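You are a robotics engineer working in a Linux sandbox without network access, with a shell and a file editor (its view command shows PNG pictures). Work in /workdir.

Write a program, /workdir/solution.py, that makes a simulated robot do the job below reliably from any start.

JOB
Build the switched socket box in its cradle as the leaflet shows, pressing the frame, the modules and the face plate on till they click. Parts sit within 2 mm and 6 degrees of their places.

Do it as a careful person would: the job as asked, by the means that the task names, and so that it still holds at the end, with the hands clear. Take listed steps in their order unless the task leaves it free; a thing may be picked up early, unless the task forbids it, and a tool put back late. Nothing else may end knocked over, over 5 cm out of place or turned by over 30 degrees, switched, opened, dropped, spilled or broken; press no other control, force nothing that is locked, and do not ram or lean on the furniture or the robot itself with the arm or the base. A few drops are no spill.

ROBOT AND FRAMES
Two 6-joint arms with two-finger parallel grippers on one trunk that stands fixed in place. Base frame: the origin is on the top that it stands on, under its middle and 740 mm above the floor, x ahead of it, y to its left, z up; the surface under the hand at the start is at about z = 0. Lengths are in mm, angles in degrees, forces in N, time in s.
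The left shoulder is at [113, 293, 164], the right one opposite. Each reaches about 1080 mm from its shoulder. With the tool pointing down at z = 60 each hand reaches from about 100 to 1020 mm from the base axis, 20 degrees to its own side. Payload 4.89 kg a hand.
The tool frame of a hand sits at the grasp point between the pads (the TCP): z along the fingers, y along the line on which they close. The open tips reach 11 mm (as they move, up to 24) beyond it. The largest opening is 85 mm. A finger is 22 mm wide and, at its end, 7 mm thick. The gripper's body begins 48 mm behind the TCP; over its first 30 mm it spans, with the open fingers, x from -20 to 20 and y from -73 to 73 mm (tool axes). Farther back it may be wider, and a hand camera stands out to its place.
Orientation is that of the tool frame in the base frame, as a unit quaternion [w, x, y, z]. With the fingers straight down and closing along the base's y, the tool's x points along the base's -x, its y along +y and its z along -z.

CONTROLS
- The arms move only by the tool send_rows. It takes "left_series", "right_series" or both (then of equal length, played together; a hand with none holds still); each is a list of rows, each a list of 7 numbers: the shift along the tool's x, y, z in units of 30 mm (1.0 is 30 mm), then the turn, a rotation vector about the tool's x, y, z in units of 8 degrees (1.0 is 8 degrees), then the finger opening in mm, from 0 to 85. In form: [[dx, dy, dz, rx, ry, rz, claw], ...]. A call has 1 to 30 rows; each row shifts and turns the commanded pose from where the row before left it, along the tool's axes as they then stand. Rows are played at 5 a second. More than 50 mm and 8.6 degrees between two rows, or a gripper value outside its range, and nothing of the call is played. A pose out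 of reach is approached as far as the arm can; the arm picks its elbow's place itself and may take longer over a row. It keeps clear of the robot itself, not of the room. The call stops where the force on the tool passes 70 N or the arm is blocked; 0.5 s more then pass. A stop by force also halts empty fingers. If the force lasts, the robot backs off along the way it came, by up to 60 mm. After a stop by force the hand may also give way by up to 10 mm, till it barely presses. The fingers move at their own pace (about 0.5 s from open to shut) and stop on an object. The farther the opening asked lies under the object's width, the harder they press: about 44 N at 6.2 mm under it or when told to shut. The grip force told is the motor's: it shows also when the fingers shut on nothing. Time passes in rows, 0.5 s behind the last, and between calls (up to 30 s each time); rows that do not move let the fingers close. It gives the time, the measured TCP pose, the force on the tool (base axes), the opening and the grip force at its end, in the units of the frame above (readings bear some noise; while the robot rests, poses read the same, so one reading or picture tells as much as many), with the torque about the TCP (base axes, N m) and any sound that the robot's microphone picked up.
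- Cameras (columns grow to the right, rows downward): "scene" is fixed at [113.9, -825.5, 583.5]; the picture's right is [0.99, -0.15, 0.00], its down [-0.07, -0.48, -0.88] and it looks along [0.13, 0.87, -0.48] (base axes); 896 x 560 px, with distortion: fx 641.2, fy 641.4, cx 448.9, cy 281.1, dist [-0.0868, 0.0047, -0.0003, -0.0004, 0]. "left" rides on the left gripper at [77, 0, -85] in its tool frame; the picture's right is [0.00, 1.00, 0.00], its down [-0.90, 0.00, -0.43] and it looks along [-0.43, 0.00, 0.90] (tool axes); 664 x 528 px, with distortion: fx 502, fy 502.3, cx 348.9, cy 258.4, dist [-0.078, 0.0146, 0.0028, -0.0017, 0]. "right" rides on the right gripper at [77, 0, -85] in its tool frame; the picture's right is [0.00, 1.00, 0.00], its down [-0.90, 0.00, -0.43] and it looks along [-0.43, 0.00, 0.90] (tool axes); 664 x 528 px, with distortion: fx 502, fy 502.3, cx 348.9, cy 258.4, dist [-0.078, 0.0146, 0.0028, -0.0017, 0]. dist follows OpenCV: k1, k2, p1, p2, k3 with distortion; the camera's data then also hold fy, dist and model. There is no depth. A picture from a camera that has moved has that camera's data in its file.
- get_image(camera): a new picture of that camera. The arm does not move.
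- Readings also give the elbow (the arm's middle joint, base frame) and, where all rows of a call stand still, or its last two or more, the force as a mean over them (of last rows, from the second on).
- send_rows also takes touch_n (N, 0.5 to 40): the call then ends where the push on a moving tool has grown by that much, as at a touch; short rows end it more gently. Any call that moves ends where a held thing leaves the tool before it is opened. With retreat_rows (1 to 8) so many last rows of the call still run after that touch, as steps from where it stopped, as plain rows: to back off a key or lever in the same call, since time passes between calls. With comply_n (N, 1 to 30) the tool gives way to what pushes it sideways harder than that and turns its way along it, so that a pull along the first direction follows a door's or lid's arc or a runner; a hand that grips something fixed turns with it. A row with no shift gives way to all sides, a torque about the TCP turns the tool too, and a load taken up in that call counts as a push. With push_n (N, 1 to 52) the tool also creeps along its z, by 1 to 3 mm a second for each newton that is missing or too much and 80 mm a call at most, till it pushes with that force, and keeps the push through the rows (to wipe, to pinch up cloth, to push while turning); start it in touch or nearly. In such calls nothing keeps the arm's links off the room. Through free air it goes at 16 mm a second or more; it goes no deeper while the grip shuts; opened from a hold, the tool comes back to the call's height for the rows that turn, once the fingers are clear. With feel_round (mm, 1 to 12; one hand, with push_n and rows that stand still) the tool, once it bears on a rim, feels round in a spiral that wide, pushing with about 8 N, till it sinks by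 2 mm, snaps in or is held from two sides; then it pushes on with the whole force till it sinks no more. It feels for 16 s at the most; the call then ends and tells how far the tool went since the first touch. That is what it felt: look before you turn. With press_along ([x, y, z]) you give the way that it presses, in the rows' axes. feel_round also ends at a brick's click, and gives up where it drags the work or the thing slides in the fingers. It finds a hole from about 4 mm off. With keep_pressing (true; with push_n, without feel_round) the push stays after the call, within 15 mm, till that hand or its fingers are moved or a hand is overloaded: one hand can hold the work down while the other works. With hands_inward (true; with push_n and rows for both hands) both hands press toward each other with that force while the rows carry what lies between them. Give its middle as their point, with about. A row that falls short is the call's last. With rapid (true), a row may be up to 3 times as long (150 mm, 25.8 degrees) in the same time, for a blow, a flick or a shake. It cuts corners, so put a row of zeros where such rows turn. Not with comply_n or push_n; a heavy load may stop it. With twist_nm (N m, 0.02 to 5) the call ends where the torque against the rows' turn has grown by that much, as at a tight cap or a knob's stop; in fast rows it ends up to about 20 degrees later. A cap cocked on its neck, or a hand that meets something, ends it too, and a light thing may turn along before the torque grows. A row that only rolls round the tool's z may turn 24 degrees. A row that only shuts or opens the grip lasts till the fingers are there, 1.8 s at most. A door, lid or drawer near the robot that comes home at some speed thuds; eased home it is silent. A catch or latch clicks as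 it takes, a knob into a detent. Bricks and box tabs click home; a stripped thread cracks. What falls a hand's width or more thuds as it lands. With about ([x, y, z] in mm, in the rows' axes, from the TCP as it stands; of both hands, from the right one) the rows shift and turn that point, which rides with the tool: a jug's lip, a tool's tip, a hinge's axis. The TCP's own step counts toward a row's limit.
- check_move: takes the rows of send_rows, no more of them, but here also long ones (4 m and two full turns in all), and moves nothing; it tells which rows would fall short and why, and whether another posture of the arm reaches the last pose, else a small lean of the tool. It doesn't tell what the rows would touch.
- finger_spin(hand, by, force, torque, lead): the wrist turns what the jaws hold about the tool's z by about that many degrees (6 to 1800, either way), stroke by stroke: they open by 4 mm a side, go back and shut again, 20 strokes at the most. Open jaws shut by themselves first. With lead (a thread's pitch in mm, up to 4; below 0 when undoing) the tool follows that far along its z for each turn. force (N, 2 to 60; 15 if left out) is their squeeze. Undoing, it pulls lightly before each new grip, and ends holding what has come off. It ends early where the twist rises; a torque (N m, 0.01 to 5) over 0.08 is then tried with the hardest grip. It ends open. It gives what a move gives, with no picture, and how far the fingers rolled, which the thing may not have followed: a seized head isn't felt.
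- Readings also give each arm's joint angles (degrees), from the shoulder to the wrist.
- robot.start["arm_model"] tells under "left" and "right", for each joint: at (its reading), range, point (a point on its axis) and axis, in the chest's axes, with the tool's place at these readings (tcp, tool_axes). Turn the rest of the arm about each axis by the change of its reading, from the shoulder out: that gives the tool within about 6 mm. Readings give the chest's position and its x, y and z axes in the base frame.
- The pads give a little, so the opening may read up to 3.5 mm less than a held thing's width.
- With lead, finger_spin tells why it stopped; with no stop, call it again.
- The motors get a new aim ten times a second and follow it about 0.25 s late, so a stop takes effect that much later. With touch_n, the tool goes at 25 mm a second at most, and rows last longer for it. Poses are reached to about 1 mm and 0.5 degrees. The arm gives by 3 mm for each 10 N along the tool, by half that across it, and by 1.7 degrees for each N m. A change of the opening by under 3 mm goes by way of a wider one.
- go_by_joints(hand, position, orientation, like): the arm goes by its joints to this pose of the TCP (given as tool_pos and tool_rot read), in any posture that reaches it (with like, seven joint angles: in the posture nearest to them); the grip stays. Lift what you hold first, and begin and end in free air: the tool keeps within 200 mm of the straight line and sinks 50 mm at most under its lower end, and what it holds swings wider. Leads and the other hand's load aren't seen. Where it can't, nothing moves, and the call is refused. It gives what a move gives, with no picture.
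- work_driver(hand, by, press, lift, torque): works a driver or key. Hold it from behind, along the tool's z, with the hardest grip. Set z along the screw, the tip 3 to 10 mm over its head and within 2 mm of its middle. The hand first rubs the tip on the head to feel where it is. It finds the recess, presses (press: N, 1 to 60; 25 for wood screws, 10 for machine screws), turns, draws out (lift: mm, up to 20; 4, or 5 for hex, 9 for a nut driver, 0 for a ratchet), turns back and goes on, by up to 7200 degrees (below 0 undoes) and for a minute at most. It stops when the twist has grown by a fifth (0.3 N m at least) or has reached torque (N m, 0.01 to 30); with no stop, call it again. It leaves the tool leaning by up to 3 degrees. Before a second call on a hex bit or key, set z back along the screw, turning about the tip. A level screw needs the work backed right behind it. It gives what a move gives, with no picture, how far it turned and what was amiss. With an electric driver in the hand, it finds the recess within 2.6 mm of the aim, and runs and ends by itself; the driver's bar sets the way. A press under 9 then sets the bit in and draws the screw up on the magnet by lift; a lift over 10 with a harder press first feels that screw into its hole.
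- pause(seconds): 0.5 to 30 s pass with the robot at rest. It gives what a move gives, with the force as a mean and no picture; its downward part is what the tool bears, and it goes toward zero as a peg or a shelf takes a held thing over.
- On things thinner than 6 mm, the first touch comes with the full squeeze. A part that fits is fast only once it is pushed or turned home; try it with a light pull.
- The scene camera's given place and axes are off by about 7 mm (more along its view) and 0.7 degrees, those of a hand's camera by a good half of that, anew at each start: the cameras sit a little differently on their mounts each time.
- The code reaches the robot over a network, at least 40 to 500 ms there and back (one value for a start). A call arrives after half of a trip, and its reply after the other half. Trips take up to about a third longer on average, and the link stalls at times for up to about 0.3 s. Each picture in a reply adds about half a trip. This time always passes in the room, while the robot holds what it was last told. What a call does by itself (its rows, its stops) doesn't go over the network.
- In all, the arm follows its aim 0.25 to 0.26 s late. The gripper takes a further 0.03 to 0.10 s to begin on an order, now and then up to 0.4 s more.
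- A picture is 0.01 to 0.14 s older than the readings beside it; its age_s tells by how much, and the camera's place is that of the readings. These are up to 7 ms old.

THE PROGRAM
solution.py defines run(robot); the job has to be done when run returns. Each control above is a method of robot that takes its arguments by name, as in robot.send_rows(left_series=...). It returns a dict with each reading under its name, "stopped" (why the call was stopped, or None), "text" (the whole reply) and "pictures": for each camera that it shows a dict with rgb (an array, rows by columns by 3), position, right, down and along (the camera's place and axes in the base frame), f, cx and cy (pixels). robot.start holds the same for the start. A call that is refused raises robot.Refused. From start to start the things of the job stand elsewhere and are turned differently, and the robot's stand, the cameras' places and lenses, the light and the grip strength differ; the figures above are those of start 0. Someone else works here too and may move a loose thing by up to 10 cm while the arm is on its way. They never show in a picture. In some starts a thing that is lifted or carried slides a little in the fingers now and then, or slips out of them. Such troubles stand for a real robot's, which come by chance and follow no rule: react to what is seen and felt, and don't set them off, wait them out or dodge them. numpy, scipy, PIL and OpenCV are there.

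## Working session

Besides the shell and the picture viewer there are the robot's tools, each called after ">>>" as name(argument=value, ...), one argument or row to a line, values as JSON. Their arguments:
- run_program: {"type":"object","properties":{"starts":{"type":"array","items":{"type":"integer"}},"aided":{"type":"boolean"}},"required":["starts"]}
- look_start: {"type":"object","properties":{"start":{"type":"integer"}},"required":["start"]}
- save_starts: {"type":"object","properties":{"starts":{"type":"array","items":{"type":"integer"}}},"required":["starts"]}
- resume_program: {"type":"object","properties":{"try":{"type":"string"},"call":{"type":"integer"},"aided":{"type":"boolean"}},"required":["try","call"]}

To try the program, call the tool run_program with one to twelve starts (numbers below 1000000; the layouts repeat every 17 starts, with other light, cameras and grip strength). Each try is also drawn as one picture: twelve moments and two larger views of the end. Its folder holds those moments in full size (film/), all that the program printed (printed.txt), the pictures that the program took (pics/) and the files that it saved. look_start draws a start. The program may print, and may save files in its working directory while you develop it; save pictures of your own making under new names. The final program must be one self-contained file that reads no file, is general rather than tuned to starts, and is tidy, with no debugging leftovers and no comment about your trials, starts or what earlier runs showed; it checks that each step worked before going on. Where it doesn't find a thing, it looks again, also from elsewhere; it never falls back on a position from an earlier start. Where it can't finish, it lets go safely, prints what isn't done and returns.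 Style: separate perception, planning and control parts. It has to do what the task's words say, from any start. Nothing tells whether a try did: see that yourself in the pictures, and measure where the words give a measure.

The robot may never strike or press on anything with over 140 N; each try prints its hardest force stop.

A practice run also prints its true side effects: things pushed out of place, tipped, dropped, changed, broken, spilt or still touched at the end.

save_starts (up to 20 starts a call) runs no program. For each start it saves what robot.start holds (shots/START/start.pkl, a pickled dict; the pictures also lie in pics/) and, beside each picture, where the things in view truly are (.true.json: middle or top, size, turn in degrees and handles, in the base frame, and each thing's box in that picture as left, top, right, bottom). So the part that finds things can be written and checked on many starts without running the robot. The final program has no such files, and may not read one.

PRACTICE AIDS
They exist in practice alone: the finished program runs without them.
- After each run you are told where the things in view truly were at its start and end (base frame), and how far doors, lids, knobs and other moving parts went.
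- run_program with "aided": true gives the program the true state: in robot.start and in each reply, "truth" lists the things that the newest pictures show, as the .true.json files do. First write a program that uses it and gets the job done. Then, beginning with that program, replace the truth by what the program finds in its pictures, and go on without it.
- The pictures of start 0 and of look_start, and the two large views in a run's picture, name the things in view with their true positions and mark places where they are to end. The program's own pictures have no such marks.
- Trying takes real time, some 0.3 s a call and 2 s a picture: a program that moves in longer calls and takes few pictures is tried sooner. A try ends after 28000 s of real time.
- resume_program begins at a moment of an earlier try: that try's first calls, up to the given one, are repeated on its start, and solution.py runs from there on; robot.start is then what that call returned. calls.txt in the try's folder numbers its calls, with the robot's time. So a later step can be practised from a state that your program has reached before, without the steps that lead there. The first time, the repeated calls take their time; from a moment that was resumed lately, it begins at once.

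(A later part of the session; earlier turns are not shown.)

```bash
cd /workdir/dev; cat src/20_view.py src/22_colour.py
```

```text
# ======================================================================================
# Perception: pictures and edges
# ======================================================================================

LOOKS = np.array([[75, 108, 88], [150, 122, 80], [110, 76, 48], [205, 205, 205], [125, 130, 140],
                  [40, 40, 42], [185, 48, 42], [45, 112, 55], [150, 105, 45], [60, 60, 60]], float)


def stated_pose(picture):
    left, _, right = np.linalg.svd(np.array([picture["right"], picture["down"], picture["along"]]).T)
    return pose(left @ right, picture["position"])


@lru_cache(maxsize=None)
def finger_shape(opening):
    """What hides the scene from a hand's own camera, in the tool frame."""
    tip, inner = tip_depth(opening), opening / 2
    pad = box(11.3, (inner - 0.2, inner + 7.0), (tip - 39.0, tip + 0.3))
    bracket = box(12.0, (inner + 2.0, inner + 15.0), (tip - 45.0, tip - 4.0))
    links = np.vstack([box(20.0, (inner - 3.0, inner + 26.0), (tip - 60.0, tip - 33.0)), box(20.0, (10.0, 50.0 + 0.35 * opening), (-70.0, -45.0))])
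    return Shape(mirrored([(pad, UNKNOWN), (bracket, UNKNOWN), (links, UNKNOWN)], 1))


class View:
    """A picture from a hand's camera, with the place from which it was taken."""

    def __init__(self, picture, tool, mount, opening):
        self.rgb = cv2.GaussianBlur(picture["rgb"][..., :3].astype(np.float32), (0, 0), 0.7)
        self.size = np.array(self.rgb.shape[1::-1])
        self.focal = np.array([picture["f"], picture.get("fy", picture["f"])])
        self.centre = np.array([picture["cx"], picture["cy"]])
        self.distortion = np.array(picture.get("dist", np.zeros(5)), float)
        self.tool, self.pose = tool, tool @ mount
        self.fingers = (finger_shape(round(opening)), tool)
        self.fits = None

    @property
    def origin(self):
        return self.pose[:3, 3]

    def pixels(self, local):
        """The pixels of points given in the camera's frame."""
        depth = np.maximum(local[..., 2], 1.0)
        x, y = np.clip(local[..., 0] / depth, -1.5, 1.5), np.clip(local[..., 1] / depth, -1.5, 1.5)
        k1, k2, p1, p2, k3 = self.distortion
        square = x * x + y * y
        gain = 1.0 + square * (k1 + square * (k2 + square * k3))
        bent = [x * gain + 2 * p1 * x * y + p2 * (square + 2 * x * x), y * gain + p1 * (square + 2 * y * y) + 2 * p2 * x * y]
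        return np.stack(bent, axis=-1) * self.focal + self.centre

    def project(self, points):
        return self.pixels(apply(inverse(self.pose), points))

    def rays(self, pixels):
        matrix = np.array([[self.focal[0], 0.0, self.centre[0]], [0.0, self.focal[1], self.centre[1]], [0.0, 0.0, 1.0]])
        flat = cv2.undistortPoints(np.asarray(pixels, float).reshape(-1, 1, 2), matrix, self.distortion).reshape(-1, 2)
        return unit(np.c_[flat, np.ones(len(flat))]) @ self.pose[:3, :3].T

    def on_level(self, pixels, height):
        """Where the rays of pixels come down to a height."""
        rays = self.rays(pixels)
        return self.origin + rays * (height - self.origin[2]) / np.minimum(rays[:, 2:], -0.05)

    def inside(self, pixels, border=3.0):
        return np.all((pixels > border) & (pixels < self.size - 1 - border), axis=-1)

    def colours(self, pixels):
        pixels = pixels.astype(np.float32)
        return cv2.remap(self.rgb, pixels[..., 0], pixels[..., 1], cv2.INTER_LINEAR, borderMode=cv2.BORDER_REPLICATE)


class Contour:
    """The edges of a shape that should show in a view, and where they are found in it."""

    def __init__(self, view, shape, placed, scene):
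        self.view = view
        points, directions = shape.edges
        world = apply(placed, points)
        pixels = view.project(world)
        tangents = unit(view.project(apply(placed, points + 0.1 * directions)) - pixels)
        normals = tangents[:, ::-1] * (-1.0, 1.0)
        shown = np.flatnonzero(view.inside(pixels))
        expected = np.zeros((len(shown), 3))
        if len(shown):
            ranges = np.linalg.norm(world[shown] - view.origin, axis=1)
            everything = [(shape, placed), view.fingers, *scene]
            sides = [cast(everything, view.origin, view.rays(pixels[shown] + side * normals[shown])) for side in (-1.2, 1.2)]
            distances, materials, faces, owners = (np.array(column) for column in zip(*sides))
            offsets = np.minimum(distances, 5000.0) - ranges
            own = ((owners == 0) & (np.abs(offsets) < 2.5)).any(axis=0) & (offsets > -2.5).all(axis=0)
            shades = (0.75 + 0.25 * faces[..., 2]) * np.where((offsets > 3.0) & (owners == 0), 0.8, 1.0)
            looks = LOOKS[materials] * shades[..., None]
            expected = looks[1] - looks[0]
            distinct = np.linalg.norm(expected, axis=1) > 0.12 * np.linalg.norm(looks, axis=2).max(axis=0)
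            kept = own & distinct & (materials != UNKNOWN).all(axis=0)
            shown, expected = shown[kept], expected[kept]
        self.points, self.normals, self.expected = points[shown], normals[shown], unit(expected)
        self.found, self.weights = pixels[shown], np.zeros(len(shown))

    def search(self, placed, reach):
        """Looks across each edge, so many pixels far, for the best change of colour."""
        if not len(self.points):
            return
        pixels = self.view.project(apply(placed, self.points))
        steps = np.arange(-reach - 1.5, reach + 1.6, 0.5)
        lines = pixels[:, None] + self.normals[:, None] * steps[:, None]
        along = self.normals[:, None, ::-1] * (-1.0, 1.0)
        profiles = sum(self.view.colours(lines + side * along) for side in (-1.5, 0.0, 1.5)) / 3
        changes, steps = profiles[:, 2:] - profiles[:, :-2], steps[1:-1]
        strength = np.linalg.norm(changes, axis=2)
        agreement = 0.6 + 0.4 * (unit(changes) * self.expected[:, None]).sum(axis=2)
        peaks = np.zeros_like(strength)
        peaks[:, 1:-1] = (strength[:, 1:-1] >= strength[:, :-2]) & (strength[:, 1:-1] > strength[:, 2:])
        merits = peaks * np.sqrt(strength) * agreement * np.exp(-0.5 * (steps / reach) ** 2)
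        rows, best = np.arange(len(pixels)), np.clip(merits.argmax(axis=1), 1, len(steps) - 2)
        before, peak, after = (strength[rows, best + i] for i in (-1, 0, 1))
        offsets = steps[best] + 0.25 * np.clip((before - after) / np.minimum(before - 2 * peak + after, -1e-6), -1.0, 1.0)
        brightness = profiles[rows, best + 1].mean(axis=1)
        self.found = pixels + self.normals * offsets[:, None]
        self.weights = peaks[rows, best] * agreement[rows, best] * np.clip((peak - 1.0) / (3.0 + 0.07 * brightness), 0.0, 1.0)

    def misses(self, to_camera):
        """How many pixels each edge lies off what was found, with the shape at a pose in the camera's frame."""
        return ((self.view.pixels(apply(to_camera, self.points)) - self.found) * self.normals).sum(axis=1)


def solve(misses, weights, start, priors, tolerance, rounds=3):
    """Robust least squares: the values for which the weighted misses (pixels) and the priors (sigmas) are smallest."""
    values = np.array(start, float)
    for _ in range(rounds):
        errors, pulls = misses(values), priors(values)
        nudged = values + 0.01 * np.eye(len(values))
        slopes = np.array([misses(other) - errors for other in nudged]).T / 0.01
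        prior_slopes = np.array([priors(other) - pulls for other in nudged]).T / 0.01
        step = np.zeros(len(values))
        for _ in range(4):
            trust = weights / (1.0 + ((errors + slopes @ step) / tolerance) ** 2) ** 2 / (2.0 * tolerance) ** 2
            information = slopes.T @ (slopes * trust[:, None]) + prior_slopes.T @ prior_slopes
            step = -np.linalg.solve(information, slopes.T @ (trust * errors) + prior_slopes.T @ pulls)
        values += step
    return values


def fit_edges(views, shape, placed, scene, prior, sigmas, reaches=(6.0, 4.0, 2.5, 1.5), frame=None):
    """The pose at which a shape's edges match the views. The prior's sigmas hold along the axes of the given frame."""
    pivot = pose(None if frame is None else frame[:3, :3], apply(prior, shape.middle))
    local = inverse(pivot) @ prior
    values = untwist(inverse(pivot) @ placed @ inverse(local))
    for reach in reaches:
        contours = [Contour(view, shape, placed, scene) for view in views]
        for contour in contours:
            contour.search(placed, reach)
        cameras = [inverse(view.pose) @ pivot for view in views]

        def misses(vector):
            moved = twist(vector) @ local
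            return np.concatenate([contour.misses(camera @ moved) for contour, camera in zip(contours, cameras)])

        weights = np.concatenate([contour.weights for contour in contours])
        values = solve(misses, weights, values, lambda vector: vector / sigmas, reach / 2.0, 2)
        placed = pivot @ twist(values) @ local
    return placed, float((weights * (np.abs(misses(values)) < 1.0)).sum() / max(len(weights), 20))


def calibrate(views, shape, poses, scene, mount):
    """The camera's true pose in the tool frame and the pose of a shape on the board, from its pose as each view shows it."""
    placed, values = on_board(poses[0]), np.zeros(12)
    sigmas = np.array([5.0, 5.0, 5.0, 0.25, 0.25, 0.2, 20.0, 20.0, 0.05, 0.03, 0.03, 10.0])
    for tolerance in (30.0, 8.0, 2.0, 1.0, 0.7):
        contours = [Contour(view, shape, seen, scene) for view, seen in zip(views, poses)]
        for contour, seen in zip(contours, poses):
            contour.search(seen, 2.0)

        def misses(vector):
            camera, moved = mount @ twist(vector[:6]), placed @ twist(vector[6:])
            return np.concatenate([contour.misses(inverse(contour.view.tool @ camera) @ moved) for contour in contours])

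        weights = np.concatenate([contour.weights for contour in contours])
        values = solve(misses, weights, values, lambda vector: vector / sigmas, tolerance)
    return mount @ twist(values[:6]), placed @ twist(values[6:]), float((weights * (np.abs(misses(values)) < 1.0)).mean())


# ======================================================================================
# Perception: colours, and finding things by them
# ======================================================================================

# Per material, its looks in light, shade and glare: log brightness, log red/green, log blue/green, and their spreads.
TINTS = np.array([
    (MAT, 4.57, -0.21, -0.14, 0.16, 0.035, 0.025), (MAT, 4.10, -0.21, -0.16, 0.40, 0.045, 0.035),
    (MAT, 4.75, -0.13, -0.15, 0.14, 0.040, 0.025), (WOOD, 4.72, 0.17, -0.28, 0.18, 0.030, 0.035),
    (WOOD, 4.25, 0.19, -0.31, 0.40, 0.035, 0.045), (WOOD, 4.55, 0.00, -0.22, 0.25, 0.100, 0.035),
    (BROWN, 4.15, 0.28, -0.37, 0.45, 0.050, 0.060), (BROWN, 4.85, 0.24, -0.26, 0.20, 0.050, 0.050),
    (WHITE, 5.32, 0.03, -0.04, 0.17, 0.025, 0.025), (WHITE, 4.85, 0.04, -0.06, 0.30, 0.045, 0.040),
    (GREY, 4.80, 0.00, 0.00, 0.13, 0.022, 0.022), (GREY, 4.35, 0.02, -0.02, 0.30, 0.040, 0.040),
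    (DARK, 3.85, 0.04, -0.03, 0.22, 0.040, 0.035), (DARK, 3.30, 0.04, -0.07, 0.42, 0.075, 0.065),
    (DARK, 4.35, 0.04, -0.04, 0.35, 0.050, 0.050),
    (RED, 4.25, 1.03, -0.17, 0.30, 0.120, 0.060), (RED, 4.90, 0.60, -0.14, 0.30, 0.170, 0.060),
    (GREEN, 4.40, -0.58, -0.40, 0.22, 0.120, 0.045), (GREEN, 3.70, -0.63, -0.43, 0.35, 0.140, 0.060),
    (BRASS, 4.80, 0.21, -0.62, 0.30, 0.090, 0.130), (BRASS, 4.30, 0.25, -0.90, 0.30, 0.130, 0.150)], np.float32)


def tint_likelihood(tints, row):
    distance = np.square((tints - row[1:4]) / row[4:]) @ np.ones(3, np.float32)
    return np.square(1.0 / np.square(1.0 + distance / 6.0)) / row[4:].prod()


def material_fits(view):
    """For each material and pixel, how well the colour fits, from 0 to 1. The mat and the board give the white balance."""
    logs = np.log(view.rgb + 6.0)
    tints = np.dstack([logs.mean(axis=2), logs[..., 0] - logs[..., 1], logs[..., 2] - logs[..., 1]])
    samples, references = tints[::8, ::8].reshape(-1, 3), TINTS[(0, 3), 1:4]
    cast_of_light = np.zeros(3, np.float32)
    for spread in (0.09, 0.07, 0.05, 0.04, 0.04):
        offsets = samples[:, None] - references - cast_of_light
        weights = np.exp(-0.5 * np.square(offsets / (0.4, spread, spread)).sum(axis=2))
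        cast_of_light += (offsets * weights[..., None]).sum(axis=(0, 1)) / (weights.sum() + 20.0)
    tints -= cast_of_light
    likelihoods = np.zeros((UNKNOWN + 1, *tints.shape[:2]), np.float32)
    likelihoods[UNKNOWN] = 2.0
    for row in TINTS:
        likelihoods[int(row[0])] += tint_likelihood(tints, row)
    return np.sqrt(likelihoods / likelihoods.max(axis=0))


def outline(view, points):
    """The pixel polygon of a convex solid, or None if it lies behind the camera."""
    local = apply(inverse(view.pose), points)
    if np.ptp(local, axis=0).max() > 70.0:
        shares = np.linspace(0.0, 1.0, 9)[:, None, None, None]
        local = (shares * local[:, None] + (1.0 - shares) * local).reshape(-1, 3)
    local = local[local[:, 2] > 10.0]
    return cv2.convexHull(view.pixels(local).round().astype(np.int32)) if len(local) > 2 else None


class Evidence:
    """What each pixel of a view says for each material (up to 1) or for what is known to be there (down to -1)."""

    def __init__(self, view, scene):
        self.view, self.scene = view, list(scene)
        if view.fits is None:
            view.fits = material_fits(view)
        expected = np.zeros(view.fits.shape, np.uint8)
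        expected[:BROWN + 1] = 1
        for shape, placed in self.scene + [view.fingers]:
            margin = 1.5 * view.focal[0] / max(np.linalg.norm(apply(placed, shape.middle) - view.origin), 130.0)
            for points, material in shape.solids:
                polygon = outline(view, apply(placed, points)) if material > BROWN else None
                if polygon is not None:
                    cv2.fillConvexPoly(expected[material], polygon, 1)
                    cv2.polylines(expected[material], [polygon], True, 1, 1 if material == UNKNOWN else int(2 * margin) + 1)
        self.hidden = expected[UNKNOWN] > 0
        expected[UNKNOWN] = 1
        self.odds = (view.fits - (view.fits * expected).max(axis=0)) * ~self.hidden
        self.odds[:, (0, -1)] = self.odds[:, :, (0, -1)] = 0.0
        self.unexplained = self.odds[WHITE:UNKNOWN].max(axis=0) > 0.35

    def index(self, materials, pixels):
        """Where the odds of materials at pixels lie in the flattened array."""
        width, height = self.view.size
        columns = np.minimum(np.maximum(pixels[..., 0] + 0.5, 0.0), width - 1.0).astype(np.int32)
        rows = np.minimum(np.maximum(pixels[..., 1] + 0.5, 0.0), height - 1.0).astype(np.int32)
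        return (materials * height + rows) * width + columns

    def at(self, materials, pixels):
        return self.odds.take(self.index(materials, pixels))


def poses_around(pivot, vectors):
    """The pivot's pose after each of many shifts and turns along its own axes."""
    moves = np.tile(np.eye(4), (len(vectors), 1, 1))
    moves[:, :3, :3], moves[:, :3, 3] = Rotation.from_rotvec(vectors[:, 3:], degrees=True).as_matrix(), vectors[:, :3]
    return pivot @ moves


def fit_colours(evidences, shape, placed, sigmas, frame=None, rounds=7):
    """The pose, within about these sigmas along the given frame's axes, at which a shape covers its colours best."""
    random = np.random.default_rng(0)
    pivot = pose(None if frame is None else frame[:3, :3], apply(placed, shape.middle))
    points, areas, materials = shape.sample(600)
    points, areas = apply(placed, points), areas @ placed[:3, :3].T
    shown = []
    for evidence in evidences:
        sights = points - evidence.view.origin
        ranges, facing = np.linalg.norm(sights, axis=1), -(unit(sights) * unit(areas)).sum(axis=1)
        distances = cast([(shape, placed), *evidence.scene], evidence.view.origin, unit(sights))[0]
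        shown.append(np.where(facing > 0.0, distances > ranges - 4.0, facing > -0.3))
    points, areas = apply(inverse(pivot), points), areas @ pivot[:3, :3]
    mean, spread = np.zeros(6), np.array(sigmas, float)
    for _ in range(rounds):
        vectors = mean + spread * random.standard_normal((100, 6))
        merits = np.zeros(len(vectors))
        for evidence, keep in zip(evidences, shown):
            to_camera = inverse(evidence.view.pose) @ poses_around(pivot, vectors)
            turned = to_camera[:, :3, :3].transpose(0, 2, 1)
            local = points[keep] @ turned + to_camera[:, None, :3, 3]
            weights = np.maximum(-((areas[keep] @ turned) * local).sum(axis=2), 0.0) / np.maximum(local[..., 2], 50.0) ** 3
            merits += (weights * evidence.at(materials[keep], evidence.view.pixels(local))).sum(axis=1)
        merits -= 0.004 * np.abs(merits).max() * np.square(vectors / np.maximum(sigmas, 1e-6)).sum(axis=1)
        best = vectors[np.argsort(-merits)[:12]]
        mean, spread = best.mean(axis=0), 0.35 * spread + 0.75 * best.std(axis=0)
    return pivot @ twist(mean) @ inverse(pivot) @ placed


def agreement(evidence, shape, placed):
    """How well a posed shape explains the colours (up to 1; small brass marks count extra), and the share of it in view."""
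    view = evidence.view
    corners = view.project(apply(placed, shape.corners))
    scale = view.focal[0] / np.linalg.norm(apply(placed, shape.middle) - view.origin)
    low, high = corners.min(axis=0) - 4.0 * scale, corners.max(axis=0) + 4.0 * scale
    stride = max(np.sqrt(np.prod(high - low) / 3000.0), 1.0)
    grid = np.dstack(np.meshgrid(np.arange(low[0], high[0], stride), np.arange(low[1], high[1], stride)))
    pixels = grid.reshape(-1, 2)
    rays = view.rays(pixels)
    distances, materials = cast([(shape, placed)], view.origin, rays)[:2]
    columns, rows = np.clip(pixels + 0.5, 0, view.size - 1).astype(int).T
    covered, open_to_view = np.isfinite(distances), view.inside(pixels, 0.0) & ~evidence.hidden[rows, columns]
    shown = covered & open_to_view & (cast(evidence.scene, view.origin, rays)[0] > distances - 3.0)
    kernel = np.ones((2 * int(3.0 * scale / stride + 0.5) + 1,) * 2, np.uint8)
    around = cv2.dilate(covered.reshape(grid.shape[:2]).astype(np.uint8), kernel).ravel().astype(bool) & ~covered
    spill = (around & open_to_view & evidence.unexplained[rows, columns]).sum()
    odds = evidence.odds[:, rows[shown], columns[shown]]
    due = odds[materials[shown], np.arange(shown.sum())]
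    support = due - 0.5 * (odds[np.unique(shape.materials)].max(axis=0) - due)
    weights = np.where((BRASS in shape.materials) & ((materials[shown] == BRASS) | (odds[BRASS] > 0.35)), 3.0, 1.0)
    return float((support @ weights - 0.5 * spill) / max(weights.sum(), 10)), float(shown.sum() / max(covered.sum(), 1))


def level_under(scene, points):
    """The height of the table, or of what is known to stand on it, under points."""
    heights = np.zeros(len(points))
    for shape, placed in scene:
        above = apply(inverse(placed), np.c_[points[:, :2], np.full(len(points), 300.0)])
        heights = np.maximum(heights, 300.0 - shape.cast(above, np.tile(-placed[2, :3], (len(points), 1)))[0])
    return heights


def set_down(scene, shape, placed, origin=None):
    """The pose moved up or down, or along the line of sight from an origin, till the shape rests on the scene."""
    points = apply(placed, shape.sample(100)[0])
    middle = apply(placed, shape.middle)
    points = middle + (points - middle) * (0.75, 0.75, 1.0)
    lowest = apply(placed, shape.corners)[:, 2].min()
    rise = np.percentile(level_under(scene, points), 80, method="lower") - lowest
    way = UP if origin is None else (origin - middle) / (origin - middle)[2]
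    return shift(*(rise * way)) @ placed


@dataclass(eq=False)
class Sighting:
    """A part as the pictures show it."""
    kind: Kind
    pose: np.ndarray
    colours: float
    edges: float
    share: float
    distance: float
    inspected: bool = False
    failures: int = 0

    @property
    def merit(self):
        """How well the pictures bear it out, with a little in favour of a part that stands upright."""
        return self.colours + self.edges + self.kind.upright_bonus * self.pose[2, 2]

    @property
    def clarity(self):
        return self.merit * min(self.share / 0.9, 1.0) + 0.3 * (self.distance < 280.0) + 0.3 * self.inspected

    @property
    def middle(self):
        return apply(self.pose, self.kind.shape.middle)

    @property
    def tilt(self):
        return angle_between(self.pose[:3, 2], UP)


def blobs(evidence):
    """Patches of unexplained pixels that are big enough for a part, the biggest first: pixels and area in square mm."""
    view = evidence.view
    size = max(int(round(1.2 * view.focal[0] / view.origin[2])), 3)
    mask = cv2.morphologyEx(evidence.unexplained.astype(np.uint8), cv2.MORPH_CLOSE, np.ones((2, 2), np.uint8))
    mask = cv2.morphologyEx(mask, cv2.MORPH_OPEN, np.ones((size, size), np.uint8))
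    count, labels, stats, centres = cv2.connectedComponentsWithStats(cv2.dilate(mask, np.ones((size + 1, size + 1), np.uint8)))
    ranges = np.linalg.norm(view.on_level(centres, 15.0) - view.origin, axis=1)
    found = []
    for label in np.flatnonzero(stats[:, 4] * (ranges / view.focal[0]) ** 2 > 70.0):
        pixels = np.argwhere((labels == label) & (mask > 0))[:, ::-1]
        if label and len(pixels):
            found.append((pixels, len(pixels) * (ranges[label] / view.focal[0]) ** 2))
    return sorted(found, key=lambda blob: -blob[1])


def guesses(evidence, pixels, area, shape, rests):
    """For each way of lying, the rough pose at which a shape covers most of a blob, with the area covered."""
    view = evidence.view
    low, high = pixels.min(axis=0), pixels.max(axis=0)
    centre = (low + high) / 2
    spot = view.on_level([centre], 15.0)
    level, sight = level_under(evidence.scene, spot)[0], view.origin - spot[0]
    stride = int(max(3.5 * view.focal[0] / np.linalg.norm(sight), np.sqrt(np.prod(high - low + 1.0) / 200.0)))
    seeds = np.dstack(np.meshgrid(*[np.arange(-span, span + 1) for span in (high - low) // (2 * stride)])).reshape(-1, 2) * stride
    points, areas, materials = shape.sample(260)
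    for rest in rests:
        height = level + apply(rest, shape.middle)[2]
        spot = view.on_level([centre], height)[0]
        yaws = np.arange(0.0, 180.0 if abs(rest[2, 2]) > 0.99 else 360.0, 7.5 if shape.half[0] > 30.0 else 15.0)
        poses = poses_around(shift(*spot[:2], level), np.c_[np.zeros((len(yaws), 5)), yaws]) @ rest
        weights = np.maximum(unit(sight) @ poses[:, :3, :3] @ areas.T, 0.0)
        if weights.sum(axis=1).min() > 3.5 * area:
            continue
        indices = evidence.index(materials, view.project(points @ poses[:, :3, :3].transpose(0, 2, 1) + poses[:, None, :3, 3]))
        merits = np.array([evidence.odds.take(index[weight > 0.0] + (seeds @ (1, view.size[0]))[:, None], mode="clip")
                           @ weight[weight > 0.0] for index, weight in zip(indices, weights)])
        best, seed = np.unravel_index(merits.argmax(), merits.shape)
        if merits.max() > 0.15 * weights[best].sum():
            yield merits.max(), shift(*(view.on_level([centre + seeds[seed]], height)[0] - spot)) @ poses[best]


LYING_STILL = np.array([3.0, 3.0, 0.8, 0.4, 0.4, 10.0])
LYING_ASKEW = np.array([4.0, 4.0, 4.0, 12.0, 12.0, 10.0])
LYING_ANYHOW = np.array([7.0, 7.0, 9.0, 28.0, 28.0, 20.0])


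def measure(evidences, kind, placed, sigmas, frame=None):
    """A part's pose in some views, first by its colours and then by its edges, with how well both agree."""
    views, scene = [evidence.view for evidence in evidences], evidences[0].scene
    rough = fit_colours(evidences, kind.shape, placed, sigmas, frame)
    reach = np.linalg.norm(apply(rough, kind.shape.middle) - views[-1].origin)
    reaches = (5.0, 3.0, 2.0, 1.5) if reach < 280.0 else (3.0, 1.5)
    fitted, edges = fit_edges(views, kind.shape, rough, scene, placed, sigmas, reaches, frame)
    colours, shares = np.array([agreement(evidence, kind.shape, fitted) for evidence in evidences]).T
    return Sighting(kind, fitted, float(colours @ shares / max(shares.sum(), 0.4)), edges, float(shares.max()), reach)


def identify(evidence, pixels, area, kinds):
    """The parts that a blob may be, the likeliest first."""
    candidates = [(merit, kind, placed) for kind in kinds for merit, placed in guesses(evidence, pixels, area, kind.shape, kind.rests)]
    candidates.sort(key=lambda candidate: -candidate[0])
    sightings = []
    for merit, kind, placed in candidates[:5]:
        if merit > 0.65 * candidates[0][0]:
            placed = set_down(evidence.scene, kind.shape, placed, evidence.view.origin)
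            sightings.append(measure([evidence], kind, placed, LYING_STILL))
    return sorted(sightings, key=lambda sighting: -sighting.merit)


def find_parts(view, scene, kinds, on_table):
    """All loose parts that a view shows in front of a known scene."""
    found, tried = [], []
    for _ in range(3):
        evidence = Evidence(view, scene + [(sighting.kind.shape, sighting.pose) for sighting in found])
        evidence.scene, known = list(scene), len(found)
        for pixels, area in blobs(evidence):
            spot = view.on_level([pixels.mean(axis=0)], 15.0)[0]
            if area < 15000.0 and on_table(spot) and not any(np.linalg.norm(spot - other) < 5.0 for other in tried):
                tried.append(spot)
                found += [sighting for sighting in identify(evidence, pixels, area, kinds)[:1] if sighting.merit > 0.55]
        if len(found) == known:
            break
    return found


def scrutinise(evidences, spot, kinds):
    """The part that close views show near a spot, however it lies, or None."""
    starts = []
    for evidence in evidences:
        centre = evidence.view.project(spot)
        near = [(np.linalg.norm(pixels[::7] - centre, axis=1).min(), pixels, area) for pixels, area in blobs(evidence)]
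        distance, pixels, area = min(near, key=lambda blob: blob[0], default=(np.inf, None, None))
        if distance < 70.0:
            starts += [start for start in identify(evidence, pixels, area, kinds)[:3] if np.linalg.norm(start.middle - spot) < 60.0]
    best = None
    for sigmas, handicap, good in ((LYING_STILL, 0.0, 0.0), (LYING_ASKEW, 0.09, np.inf), (LYING_ANYHOW, 0.12, 1.15)):
        if best is None or best[0] < good:
            for start in starts:
                sighting = measure(evidences, start.kind, start.pose, sigmas)
                if best is None or sighting.merit - handicap > best[0]:
                    best = (sighting.merit - handicap, sighting)


def find_shell(view):
    """The pose of the empty shell in a view, or None. It may be turned the wrong way round."""
    evidence, sightings = Evidence(view, []), []
    for pixels, area in blobs(evidence):
        if 4000.0 < area < 25000.0:
            for _, placed in guesses(evidence, pixels, area, SHELL.shape, [shift(z=BOARD_THICKNESS)]):
                sightings += [measure([evidence], SHELL, placed @ turn("z", flip), np.array([4.0, 4.0, 5.0, 0.4, 0.4, 5.0]))
                              for flip in (0.0, 180.0)]
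    best = max(sightings, key=lambda sighting: sighting.clarity, default=None)
    return best.pose if best is not None and best.clarity > 1.3 else None


def survey_box(views, shape, candidates, scene, mount):
    """The camera's pose in the tool frame and the box's pose, from views all round it and its rough poses; None if they disagree."""
    sigmas = np.array([7.0, 7.0, 5.0, 0.5, 0.5, 1.5])
    evidences = [Evidence(view, scene) for view in views]
    fits = max(([fit_edges([evidence.view], shape, fit_colours([evidence], shape, rough, sigmas), scene, rough, sigmas,
                           (10.0, 6.0, 4.0, 2.5, 1.5)) for evidence in evidences] for rough in candidates),
               key=lambda found: sum(edges for _, edges in found))
    clear = [(view, placed) for view, (placed, edges) in zip(views, fits) if edges > 0.4]
    if len(clear) < 3:
        return None
    mount, placed, edges = calibrate([view for view, _ in clear], shape, [placed for _, placed in clear], scene, mount)
    return (mount, placed) if edges > 0.4 else None


def board_under(views, shell):
    """The board's pose: that of the shell or turned half round, whichever covers more wood."""
    def wood(placed):
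        points = apply(placed, [(x, y, 0.0) for x in range(-270, 280, 20) for y in range(-50, 150, 10)])
        seen = [(view, pixels[view.inside(pixels)].astype(int)) for view in views for pixels in [view.project(points)]]
        return sum(view.fits[WOOD, pixels[:, 1], pixels[:, 0]].sum() for view, pixels in seen)

    return max((shell, shell @ turn("z", 180.0)), key=wood)


def find_leaflet(view):
    """The pose of the leaflet's foot, a long straight border with the mat before it and paper behind, or None."""
    cell, fits = 3.0, material_fits(view)
    ground = np.dstack(np.meshgrid(np.arange(250.0, 750.0, cell), np.arange(-550.0, 550.0, cell), 0.0))
    pixels = view.project(ground).astype(np.float32)
    paper = cv2.remap(fits[[WHITE, GREY]].max(axis=0) - fits[MAT], pixels[..., 0], pixels[..., 1], cv2.INTER_LINEAR)
    offsets = np.dstack(np.meshgrid(np.arange(-40, 41) * cell, np.arange(-85, 86) * cell, 0.0))
    best = (0.45, None)
    for yaw in np.arange(-24.0, 25.0, 1.5):
        x, y, _ = np.moveaxis(apply(turn("z", -yaw), offsets), -1, 0)
        sheet = (x > 0.0) & (x < 12.0) & (np.abs(y) < 210.0)
        mat = (np.abs(x) < 12.0) & (np.abs(y) < 245.0) & ~sheet
        merits = cv2.filter2D(paper, -1, (sheet * 1.0 - mat) / (sheet.sum() + mat.sum()), borderType=cv2.BORDER_CONSTANT)
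        if merits.max() > best[0]:
            best = (merits.max(), shift(*ground[np.unravel_index(merits.argmax(), merits.shape)]) @ turn("z", yaw))
    return best[1]
```

```bash
cd /workdir/dev; cat src/25_bench.py src/30_kin.py
```

```text
# ======================================================================================
# Perception: what is known about the bench
# ======================================================================================

AS_SEEN = np.array([2.0, 2.0, 0.7, 0.7, 0.7, 3.0])
AS_TAKEN = np.array([1.2, 1.2, 0.5, 0.4, 0.5, 0.7])
STILL_IN_FINGERS = np.array([0.15, 0.15, 0.1, 0.1, 0.2, 0.1])
SLID_IN_FINGERS = np.array([3.0, 0.7, 3.0, 0.7, 6.0, 0.7])
SLIDES = [(0.0, 0.0, 0.0), (0.0, 3.0, 0.0), (0.0, 6.0, 0.0), (3.0, 0.0, 0.0), (-3.0, 0.0, 0.0), (0.0, 1.5, 8.0), (0.0, 1.5, -8.0)]
SHELL_PLAY = np.array([1.5, 1.5, 0.2, 0.05, 0.05, 0.7])
NEAR_SEAT = np.array([1.5, 1.5, 2.0, 3.0, 3.0, 3.0])
OVER_SEAT = np.array([2.0, 2.0, 3.5, 7.0, 7.0, 4.0])
CLEAR_EDGES = 0.45
SEATED, ENTERED, ASTRAY = range(3)
TRUNK = [((0.0, 0.0, 0.0), (0.0, 0.0, 50.0), 50.0),
         ((22.0, 0.0, 68.0), (-80.0, 0.0, 68.0), 35.0),
         ((0.0, 0.0, 50.0), (-200.0, 0.0, 1000.0), 30.0)]


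@dataclass
class Hold:
    """A part in the fingers: its pose in the tool frame and its width between the pads."""
    kind: Kind
    pose: np.ndarray
    width: float
    seen: bool = False


def same_place(first, second):
    """Whether the middle of one of two parts lies within the other."""
    return any(np.all(np.abs(apply(inverse(one.pose), other.middle) - one.kind.shape.middle) < one.kind.shape.half + 5.0)
               for one, other in ((first, second), (second, first)))


class Bench:
    """Where the fixed things stand, which steps are done, where the loose parts lie, where some were lost and where none is."""

    def __init__(self, feet):
        self.shell = self.board = self.leaflet = None
        self.done, self.loose, self.hints, self.dismissed = set(), [], [], []
        columns = TRUNK + [((*foot[:2], 0.0), (*foot[:2], 170.0), 85.0) for foot in feet]
        self.robot = Shape([(np.vstack([disc(x, y, radius, (z, z + radius)) for x, y, z in ends]), UNKNOWN)
                            for *ends, radius in columns])

    @property
    def box(self):
        return box_shape(tuple(sorted(self.done)))

    def kinds_left(self):
        return list(dict.fromkeys(kind for step, (kind, _) in enumerate(LEAFLET_STEPS) if step not in self.done))

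    def seat(self, step):
        return self.shell @ LEAFLET_STEPS[step][1]

    def surroundings(self):
        things = [(BOARD, self.board), (self.robot, np.eye(4)), (LEAFLET, self.leaflet)]
        return [(shape, placed) for shape, placed in things if placed is not None]

    def scene(self):
        """Everything but the loose parts, as shapes with their poses."""
        return self.surroundings() + ([] if self.shell is None else [(self.box, self.shell)])

    def full_scene(self, but=None):
        return self.scene() + [(part.kind.shape, part.pose) for part in self.loose if part is not but]

    def on_table(self, spot):
        before_leaflet = self.leaflet is None or apply(inverse(self.leaflet), spot)[0] < 170.0
        return spot[0] > -70.0 and abs(spot[1]) < 650.0 and before_leaflet

    def forget(self, part):
        self.loose = [other for other in self.loose if not same_place(other, part)]

    def note(self, part):
        """Enters a loose part, in the place of whatever was thought to lie there."""
        part.failures = max(other.failures for other in self.loose + [part] if same_place(other, part))
        self.forget(part)
        self.loose.append(part)

    def on_box(self, part):
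        return bool(np.all(np.abs(apply(inverse(self.shell), part.middle)[:2]) < SHELL.shape.half[:2] + 8.0))

    def likeliest(self, kind):
        """The most promising loose part of a kind; failing that, a module that lies so that its kind is hard to tell."""
        shown = [part for part in self.loose if part.share > 0.4]
        parts = ([part for part in shown if part.kind is kind]
                 or [part for part in shown if kind in MODULES and part.kind in MODULES and part.tilt > 45.0])
        return max(parts, key=lambda part: part.clarity + 0.2 * (part.tilt < 45.0) + self.on_box(part) - part.failures, default=None)

    def plausible(self, part):
        """Whether a sighting is worth keeping. An unclear one is not where a close look has shown no part."""
        doubtful = part.edges < CLEAR_EDGES and any(np.linalg.norm(part.middle - spot) < 35.0 for spot in self.dismissed)
        return part.middle[2] < 80.0 and not doubtful

    def take_in(self, view):
        """Brings the list of loose parts up to date with a view."""
        evidence = Evidence(view, self.scene())
        for part in self.loose:
            if view.inside(view.project(part.middle)):
                colours, share = agreement(evidence, part.kind.shape, part.pose)
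                if share > 0.5 and colours < -0.1:
                    self.forget(part)
        for part in find_parts(view, self.scene(), self.kinds_left(), self.on_table):
            if self.plausible(part) and all(part.clarity > other.clarity for other in self.loose if same_place(other, part)):
                self.note(part)

    def examine(self, views, part):
        """Replaces a sighting by what close views show at its place."""
        for view in views:
            self.take_in(view)
        self.forget(part)
        seen = scrutinise([Evidence(view, self.full_scene()) for view in views], part.middle, self.kinds_left())
        if seen is not None and seen.edges > CLEAR_EDGES and seen.colours > 0.1:
            self.note(replace(seen, inspected=True, failures=part.failures))
            return
        self.dismissed.append(part.middle)
        if part.edges > CLEAR_EDGES:
            self.hints.append(part.middle)

    def track_part(self, view, part):
        """Corrects a loose part's pose by a view; tells whether it still lies there."""
        seen = measure([Evidence(view, self.full_scene(part))], part.kind, part.pose, AS_SEEN)
        if seen.colours > 0.1 and seen.edges > 0.4:
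            part.pose = seen.pose
        return part.pose is seen.pose

    def track_shell(self, view, others=()):
        """Follows the shell within its play in the cradle."""
        placed, edges = fit_edges([view], self.box, self.shell, [*self.surroundings(), *others], on_board(self.shell), SHELL_PLAY)
        if edges > 0.4:
            self.shell = placed

    def track_hold(self, view, hold):
        """Follows how a part sits in the fingers: as it was taken or last seen, unless it has clearly slid."""
        shape, scene, expected = hold.kind.shape, self.scene(), view.tool @ hold.pose
        sigmas, reaches = (STILL_IN_FINGERS, (2.0, 1.5)) if hold.seen else (AS_TAKEN, (6.0, 4.0, 2.5, 1.5))
        placed, edges = fit_edges([view], shape, expected, scene, expected, sigmas, reaches, view.tool)
        pads = view.tool @ shift(z=tip_depth(hold.width) - 4.0)
        starts = [pads @ shift(x, 0.0, z) @ turn("y", pitch) @ inverse(pads) @ expected for x, z, pitch in SLIDES]
        slid, quality = max((fit_edges([view], shape, start, scene, expected, SLID_IN_FINGERS, (7.0, 3.0, 1.5), view.tool)
                             for start in starts), key=lambda fit: fit[1])
        if quality > edges + 0.12:
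            placed, edges = slid, quality
        if edges > 0.3:
            hold.pose, hold.seen = inverse(view.tool) @ placed, True

    def state_of(self, views, step):
        """Whether the views show a step's part in its seat, on its way into it, or not there."""
        kind, seat = LEAFLET_STEPS[step][0], self.seat(step)
        scene = self.surroundings() + [(box_shape(tuple(sorted(self.done - {step}))), self.shell)]
        evidences = [Evidence(view, scene) for view in views]
        seen = measure(evidences, kind, seat, NEAR_SEAT)
        for share in (0.25, 0.6, 0.9):
            higher = measure(evidences, kind, shift(z=share * kind.lead_in) @ seat, OVER_SEAT)
            seen = higher if higher.merit > seen.merit + 0.05 else seen
        offset = untwist(inverse(seat @ shift(*kind.shape.middle)) @ seen.pose @ shift(*kind.shape.middle))
        sideways, tilt = np.hypot(*offset[:2]), np.hypot(*offset[3:5])
        if seen.colours < -0.1 or seen.edges < 0.3 or sideways > 3.0 or tilt > 15.0 or abs(offset[5]) > 7.0:
            return ASTRAY
        return SEATED if np.linalg.norm(offset[:3]) < 1.9 and offset[2] < 1.2 and tilt < 4.5 else ENTERED


# ======================================================================================
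# Planning: the arms' reach and clearance
# ======================================================================================

TRAVEL_HEIGHT = 44.0


def tip_depth(opening):
    """How far the finger tips reach beyond the tool's grasp point."""
    return float(np.interp(opening, (0, 10, 20, 30, 40, 50, 60, 70, 85), (24.1, 24.3, 24.0, 23.4, 22.4, 20.9, 18.8, 16.1, 10.5)))


def beads(capsules, spacing=30.0):
    """Spheres (x, y, z, radius) strung along capsules (start, end, radius)."""
    rows = []
    for start, end, radius in capsules:
        start, end = np.asarray(start, float), np.asarray(end, float)
        shares = np.linspace(0.0, 1.0, int(np.linalg.norm(end - start) / spacing) + 2)[:, None]
        rows.append(np.c_[start + shares * (end - start), np.full(len(shares), radius)])
    return np.vstack(rows)


def sphere_gap(first, second):
    return float((cdist(first[:, :3], second[:, :3]) - first[:, 3:] - second[:, 3]).min())


def carried(frame, spheres):
    return np.c_[apply(frame, spheres[:, :3]), spheres[:, 3]]


@lru_cache(maxsize=None)
def finger_spheres(opening):
    """The two fingers in the tool frame."""
    rows = []
    for x, rise in itertools.product((-8.0, -4.0, 0.0, 4.0, 8.0), (3.0, 7.0, 11.0, 16.0, 22.0, 28.0, 34.0)):
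        rows.append((x, 3.2, rise, 3.2))
    for x, rise in itertools.product((-4.0, 0.0, 4.0), (8.5, 13.0, 18.0, 24.0, 30.0)):
        rows.append((x, 11.0, rise, 4.0))
    for x in (-10.0, 0.0, 10.0):
        rows += [(x, 11.0, 44.0, 10.0), (x, 22.0, 54.0, 10.0)]
    finger = np.array(rows)
    finger[:, 1] += opening / 2
    finger[:, 2] = tip_depth(opening) - finger[:, 2]
    return np.vstack([finger, finger * (1, -1, 1, 1)])


HAND_SPHERES = beads([((0, -54, -62), (0, 54, -62), 21.0), ((0, 0, -95), (0, 0, -140), 42.0),
                      ((77, -6, -96), (77, 6, -96), 24.0), ((40, 0, -125), (85, 0, -108), 20.0),
                      ((-55, 0, -110), (-55, 0, -125), 25.0)], 15.0)


def hand_spheres(tool, opening):
    return carried(tool, np.vstack([finger_spheres(opening), HAND_SPHERES]))


class Kinematics:
    """One six-joint arm with the elbow up and the wrist over the tool, worked out as if it were the right one."""

    LIMITS = np.array([[-165.0, 165.0], [-70.0, 100.0], [12.0, 155.0], [-60.0, 265.0], [25.0, 155.0], [-170.0, 170.0]])

    def __init__(self, model, chest):
        self.mirror = np.diag([1.0, -np.sign(model["point"][0][1]), 1.0, 1.0])
        points = apply(self.mirror, np.array(model["point"]) + chest)
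        tcp = apply(self.mirror, np.array(model["tcp"]) + chest)
        self.base = points[0]
        across = unit(points[1] - self.base)
        self.shoulder_offset, self.elbow_offset, self.wrist_offset = ((points[i] - self.base) @ across for i in (1, 3, 6))
        self.upper_arm = np.linalg.norm(np.cross(points[3] - points[1], across))
        self.forearm = np.linalg.norm(points[4] - points[3])
        fingers = unit(tcp - points[6])
        self.wrist = np.linalg.norm(np.cross(points[6] - points[5], fingers))
        self.hand = (tcp - points[5]) @ fingers
        self.foot = apply(self.mirror, self.base)
        side, inner = self.shoulder_offset, self.elbow_offset
        links = [((0, 0, 0, -self.base[2]), (0, 0, 0, 0), 78.0, 7),
                 ((0, 0, 0, 0), (0, 0, side + 15, 0), 68.0, 6),
                 ((0, 0, side, 0), (1, 0, side, 0), 52.0, 13),
                 ((1, 0, side + 15, 0), (1, 0, inner, 0), 62.0, 6),
                 ((1, 0, inner, 0), (2, 0, inner, 0), 44.0, 13),
                 ((2, 0, inner - 20, 0), (2, 0, self.wrist_offset, 0), 45.0, 6),
                 ((3, -self.wrist - 20, 0, 0), (3, 0, 0, 0), 45.0, 5),
                 ((3, 0, 0, 20), (3, 0, 0, -100), 45.0, 5)]
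        ends = np.array([end for link in links for end in link[:2]], float)
        self.link_frames, self.link_ends = ends[:, 0].astype(int), np.c_[ends[:, 1:], np.ones(len(ends))]
        self.link_index = np.repeat(np.arange(len(links)), [link[3] for link in links])
        self.link_radii = np.array([link[2] for link in links])[self.link_index]
        shares = np.concatenate([np.linspace(0.0, 1.0, link[3]) for link in links])[:, None]
        picks = np.eye(len(ends))
        self.link_weights = (1.0 - shares) * picks[2 * self.link_index] + shares * picks[2 * self.link_index + 1]

    def joints(self, tool):
        """The joint angles that reach a pose, or None."""
        tool = self.mirror @ tool @ self.mirror
        centre = tool[:3, 3] - self.hand * tool[:3, 2] - self.base
        radius = np.hypot(*centre[:2])
        if radius < self.wrist_offset + 20.0:
            return None
        pan = heading(centre) - np.degrees(np.arcsin(self.wrist_offset / radius))
        local = turn("z", -pan)[:3, :3]
        axes, centre = local @ tool[:3, :3], local @ centre
        link = unit(np.cross(axes[:, 2], (0.0, 1.0, 0.0)))
        out, _, high = centre - self.wrist * link
        cosine = (out ** 2 + high ** 2 - self.upper_arm ** 2 - self.forearm ** 2) / (2 * self.upper_arm * self.forearm)
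        if abs(cosine) > 1.0:
            return None
        elbow = np.arccos(cosine)
        lift = np.arctan2(out, high) - np.arctan2(self.forearm * np.sin(elbow), self.upper_arm + self.forearm * cosine)
        pitch = np.arctan2(-link[2], link[0])
        angles = np.r_[pan, np.degrees([lift, elbow, lift + elbow - pitch, np.arccos(axes[1, 2]),
                                        np.arctan2(link @ axes[:, 1], -link @ axes[:, 0])])]
        inside = np.all(angles >= self.LIMITS[:, 0]) and np.all(angles <= self.LIMITS[:, 1])
        return angles if inside else None

    def forward(self, angles):
        """The tool's pose and spheres along the links at these joint angles."""
        pan, lift, elbow, wrist, tilt, roll = angles
        base = shift(*self.base) @ turn("z", pan)
        upper = base @ turn("y", lift) @ shift(z=self.upper_arm)
        fore = upper @ turn("y", elbow) @ shift(z=self.forearm)
        centre = fore @ turn("y", -wrist) @ shift(self.wrist, self.wrist_offset) @ turn("x", 90.0 - tilt)
        tool = centre @ turn("z", -roll) @ TOOL_DOWN @ shift(z=self.hand)
        frames = self.mirror @ np.array([base, upper, fore, centre])
        ends = np.einsum("nij,nj->ni", frames[self.link_frames], self.link_ends)[:, :3]
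        return self.mirror @ tool @ self.mirror, np.c_[self.link_weights @ ends, self.link_radii]


@dataclass
class Block:
    """A box that the hands must keep out of."""
    pose: np.ndarray
    half: np.ndarray
    owner: object = None


def blocks_of(shape, placed, owner=None):
    spans = [(points.min(axis=0), points.max(axis=0)) for points, _ in shape.solids]
    return [Block(placed @ shift(*(low + high) / 2), (high - low) / 2, owner) for low, high in spans]


def bench_blocks(bench):
    """The obstacles on the bench. What lies behind the leaflet, or far out before it is found, counts as a wall."""
    if bench.leaflet is None:
        return [Block(shift(1100.0), np.array([500.0, 2000.0, 2000.0])), Block(shift(880.0), np.array([500.0, 2000.0, 270.0]))]
    blocks = [Block(shift(apply(bench.leaflet, (190.0, 0.0, 0.0))[0] + 500.0), np.array([500.0, 2000.0, 2000.0])),
              Block(bench.leaflet @ turn("y", 35.0) @ shift(58.0, 0.0, 160.0), np.array([60.0, 218.0, 165.0]))]
    if bench.shell is not None:
        blocks += blocks_of(BOARD, bench.board) + blocks_of(bench.box, bench.shell)
    return blocks + [block for part in bench.loose for block in blocks_of(part.kind.shape, part.pose, part)]


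class Space:
    """What one arm has to keep clear of: the table, blocks on it, the trunk and the other arm."""

    def __init__(self, kinematics, blocks, robot_spheres):
        self.kinematics = kinematics
        self.blocks = blocks
        self.robot_spheres = robot_spheres
        self.frames = np.array([inverse(block.pose) for block in blocks]).reshape(-1, 4, 4)
        self.halves = np.array([block.half for block in blocks]).reshape(-1, 3)

    def without(self, owner):
        return Space(self.kinematics, [block for block in self.blocks if block.owner is not owner], self.robot_spheres)

    def room(self, spheres):
        """The least distance of spheres from the table and the blocks, up to 40 mm."""
        least = min((spheres[:, 2] - spheres[:, 3]).min(), 40.0)
        middle = spheres[:, :3].mean(axis=0)
        extent = (np.linalg.norm(spheres[:, :3] - middle, axis=1) + spheres[:, 3]).max()
        near = (np.abs(self.frames[:, :3, :3] @ middle + self.frames[:, :3, 3]) - self.halves).max(axis=1) < extent + 40.0
        if near.any():
            local = spheres[:, :3] @ self.frames[near, :3, :3].transpose(0, 2, 1) + self.frames[near, None, :3, 3]
            outside = np.abs(local) - self.halves[near, None]
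            distances = np.linalg.norm(np.maximum(outside, 0.0), axis=2) + np.minimum(outside.max(axis=2), 0.0)
            least = min(least, (distances - spheres[:, 3]).min())
        return float(least)

    def finger_room(self, tool, opening):
        return self.room(carried(tool, finger_spheres(opening)))

    def arm_room(self, tool):
        """The least distance of the hand's body and the arm's outer links from anything; below 0 if out of reach."""
        angles = self.kinematics.joints(tool)
        if angles is None:
            return -100.0
        links, index = self.kinematics.forward(angles)[1], self.kinematics.link_index
        hand = carried(tool, HAND_SPHERES)
        wrist = np.vstack([hand, links[index >= 5]])
        moving = np.vstack([hand, links[index >= 2]])
        return min(self.room(wrist), sphere_gap(moving, self.robot_spheres), sphere_gap(wrist, links[index < 3]))

    def allows(self, tool, opening, load=None, margin=6.0):
        """Whether the arm, the fingers and a load (spheres in the tool frame) keep a margin at a pose."""
        if self.arm_room(tool) < min(margin, 6.0) or self.finger_room(tool, opening) < margin:
            return False
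        return load is None or self.room(carried(tool, load)) >= margin


def subdivide(waypoints, step, angle):
    """The poses after the first, with more put in so that none lies farther than a step from the last."""
    path = []
    for start, end in zip(waypoints, waypoints[1:]):
        distance, turning = gap(start, end)
        count = int(np.ceil(max(distance / step, turning / angle) - 1e-6))
        path += [blend(start, end, (i + 1) / count) for i in range(count)]
    return path


def crossing(kinematics, start, end, around):
    """Poses from start to end, straight or around the arm's foot, turning the way that the joints allow."""
    first, last = kinematics.joints(start), kinematics.joints(end)
    if first is None or last is None:
        return None
    count = int(np.ceil(max(gap(start, end)[0] / 40.0, np.abs(last - first).max() / 7.0, 1.0)))
    ends = [tool[:3, 3] - kinematics.foot for tool in (start, end)]
    path = []
    for share in np.linspace(0.0, 1.0, count + 1):
        offset = ends[0] + share * (ends[1] - ends[0])
        if around:
            radius = np.interp(share, (0, 1), [np.hypot(*point[:2]) for point in ends])
            bearing = np.radians(np.interp(share, (0, 1), [heading(point) for point in ends]))
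            offset[:2] = radius * np.cos(bearing), radius * np.sin(bearing)
        path.append(pose(kinematics.forward(first + share * (last - first))[0][:3, :3], kinematics.foot + offset))
    return path


def drawn_in(kinematics, tool):
    """The pose at the same height and bearing, close to the arm's foot, with the fingers straight down."""
    offset = (tool[:3, 3] - kinematics.foot) * (1.0, 1.0, 0.0)
    upright = turned_in_place(tool, swing(tool[:3, 2], -UP))
    return shift(*(unit(offset) * 330.0 - offset)) @ upright


def routes(space, start, goal, opening, load=None, margin=8.0):
    """Free ways from start to goal, the lowest first: up, across and down."""
    kinematics = space.kinematics

    def free(path):
        stages = subdivide(path, 12.0 if min(tool[2, 3] for tool in path) < 140.0 else 30.0, 8.0)
        middle = [tool for tool in stages if min(gap(tool, start)[0], gap(tool, goal)[0]) > 14.0]
        return all(space.allows(tool, opening, load, margin) for i in (3, 1, 2, 0) for tool in middle[i::4])

    hanging = hand_spheres(np.eye(4), opening) if load is None else np.vstack([hand_spheres(np.eye(4), opening), load])

    def lowest(tool):
        return (apply(tool, hanging[:, :3])[:, 2] - hanging[:, 3]).min()

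    low = max(min(start[2, 3], goal[2, 3]), *(tool[2, 3] - lowest(tool) + TRAVEL_HEIGHT + margin for tool in (start, goal)))
    for inward, rise, around in itertools.product((False, True), (0.0, 20.0, 45.0, 90.0, 150.0, 230.0), (False, True)):
        lifted = [shift(z=max(low + rise - tool[2, 3], 0.0)) @ tool for tool in (start, goal)]
        ends = [drawn_in(kinematics, tool) for tool in lifted] if inward else lifted
        across = crossing(kinematics, *ends, around)
        if across is not None and min(map(lowest, across)) > TRAVEL_HEIGHT:
            stretches = [across, [start, lifted[0], ends[0]], [ends[1], lifted[1], goal]]
            if all(free(stretch) for stretch in stretches):
                yield stretches[1] + across + stretches[2]


def viewpoint(target, distance, yaw, lean, mount):
    """The tool pose whose camera looks at a point, leaning from straight down toward the heading yaw."""
    camera = turn("z", yaw) @ turn("y", angle_between(mount[:3, 2], UP) - lean) @ TOOL_DOWN @ mount
    return pose(camera[:3, :3], np.asarray(target) - distance * camera[:3, 2]) @ inverse(mount)


def viewpoints(space, scene, target, distance, leans, mount, near, yaws=range(0, 360, 15)):
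    """Free tool poses with a clear sight of a point, by the order of the leans and then by the wrist's way from a pose."""
    here = space.kinematics.joints(near)
    for lean in leans:
        tools = [viewpoint(target, distance, yaw, lean, mount) for yaw in yaws]
        angles = [space.kinematics.joints(tool) for tool in tools]
        ways = [np.inf if end is None else np.abs(end - (end if here is None else here)).sum() for end in angles]
        for tool in (tools[i] for i in np.argsort(ways)):
            camera = tool @ mount
            if space.allows(tool, 85.0, margin=9.0) and cast(scene, camera[:3, 3], camera[None, :3, 2])[0][0] > distance - 45.0:
                yield tool
```

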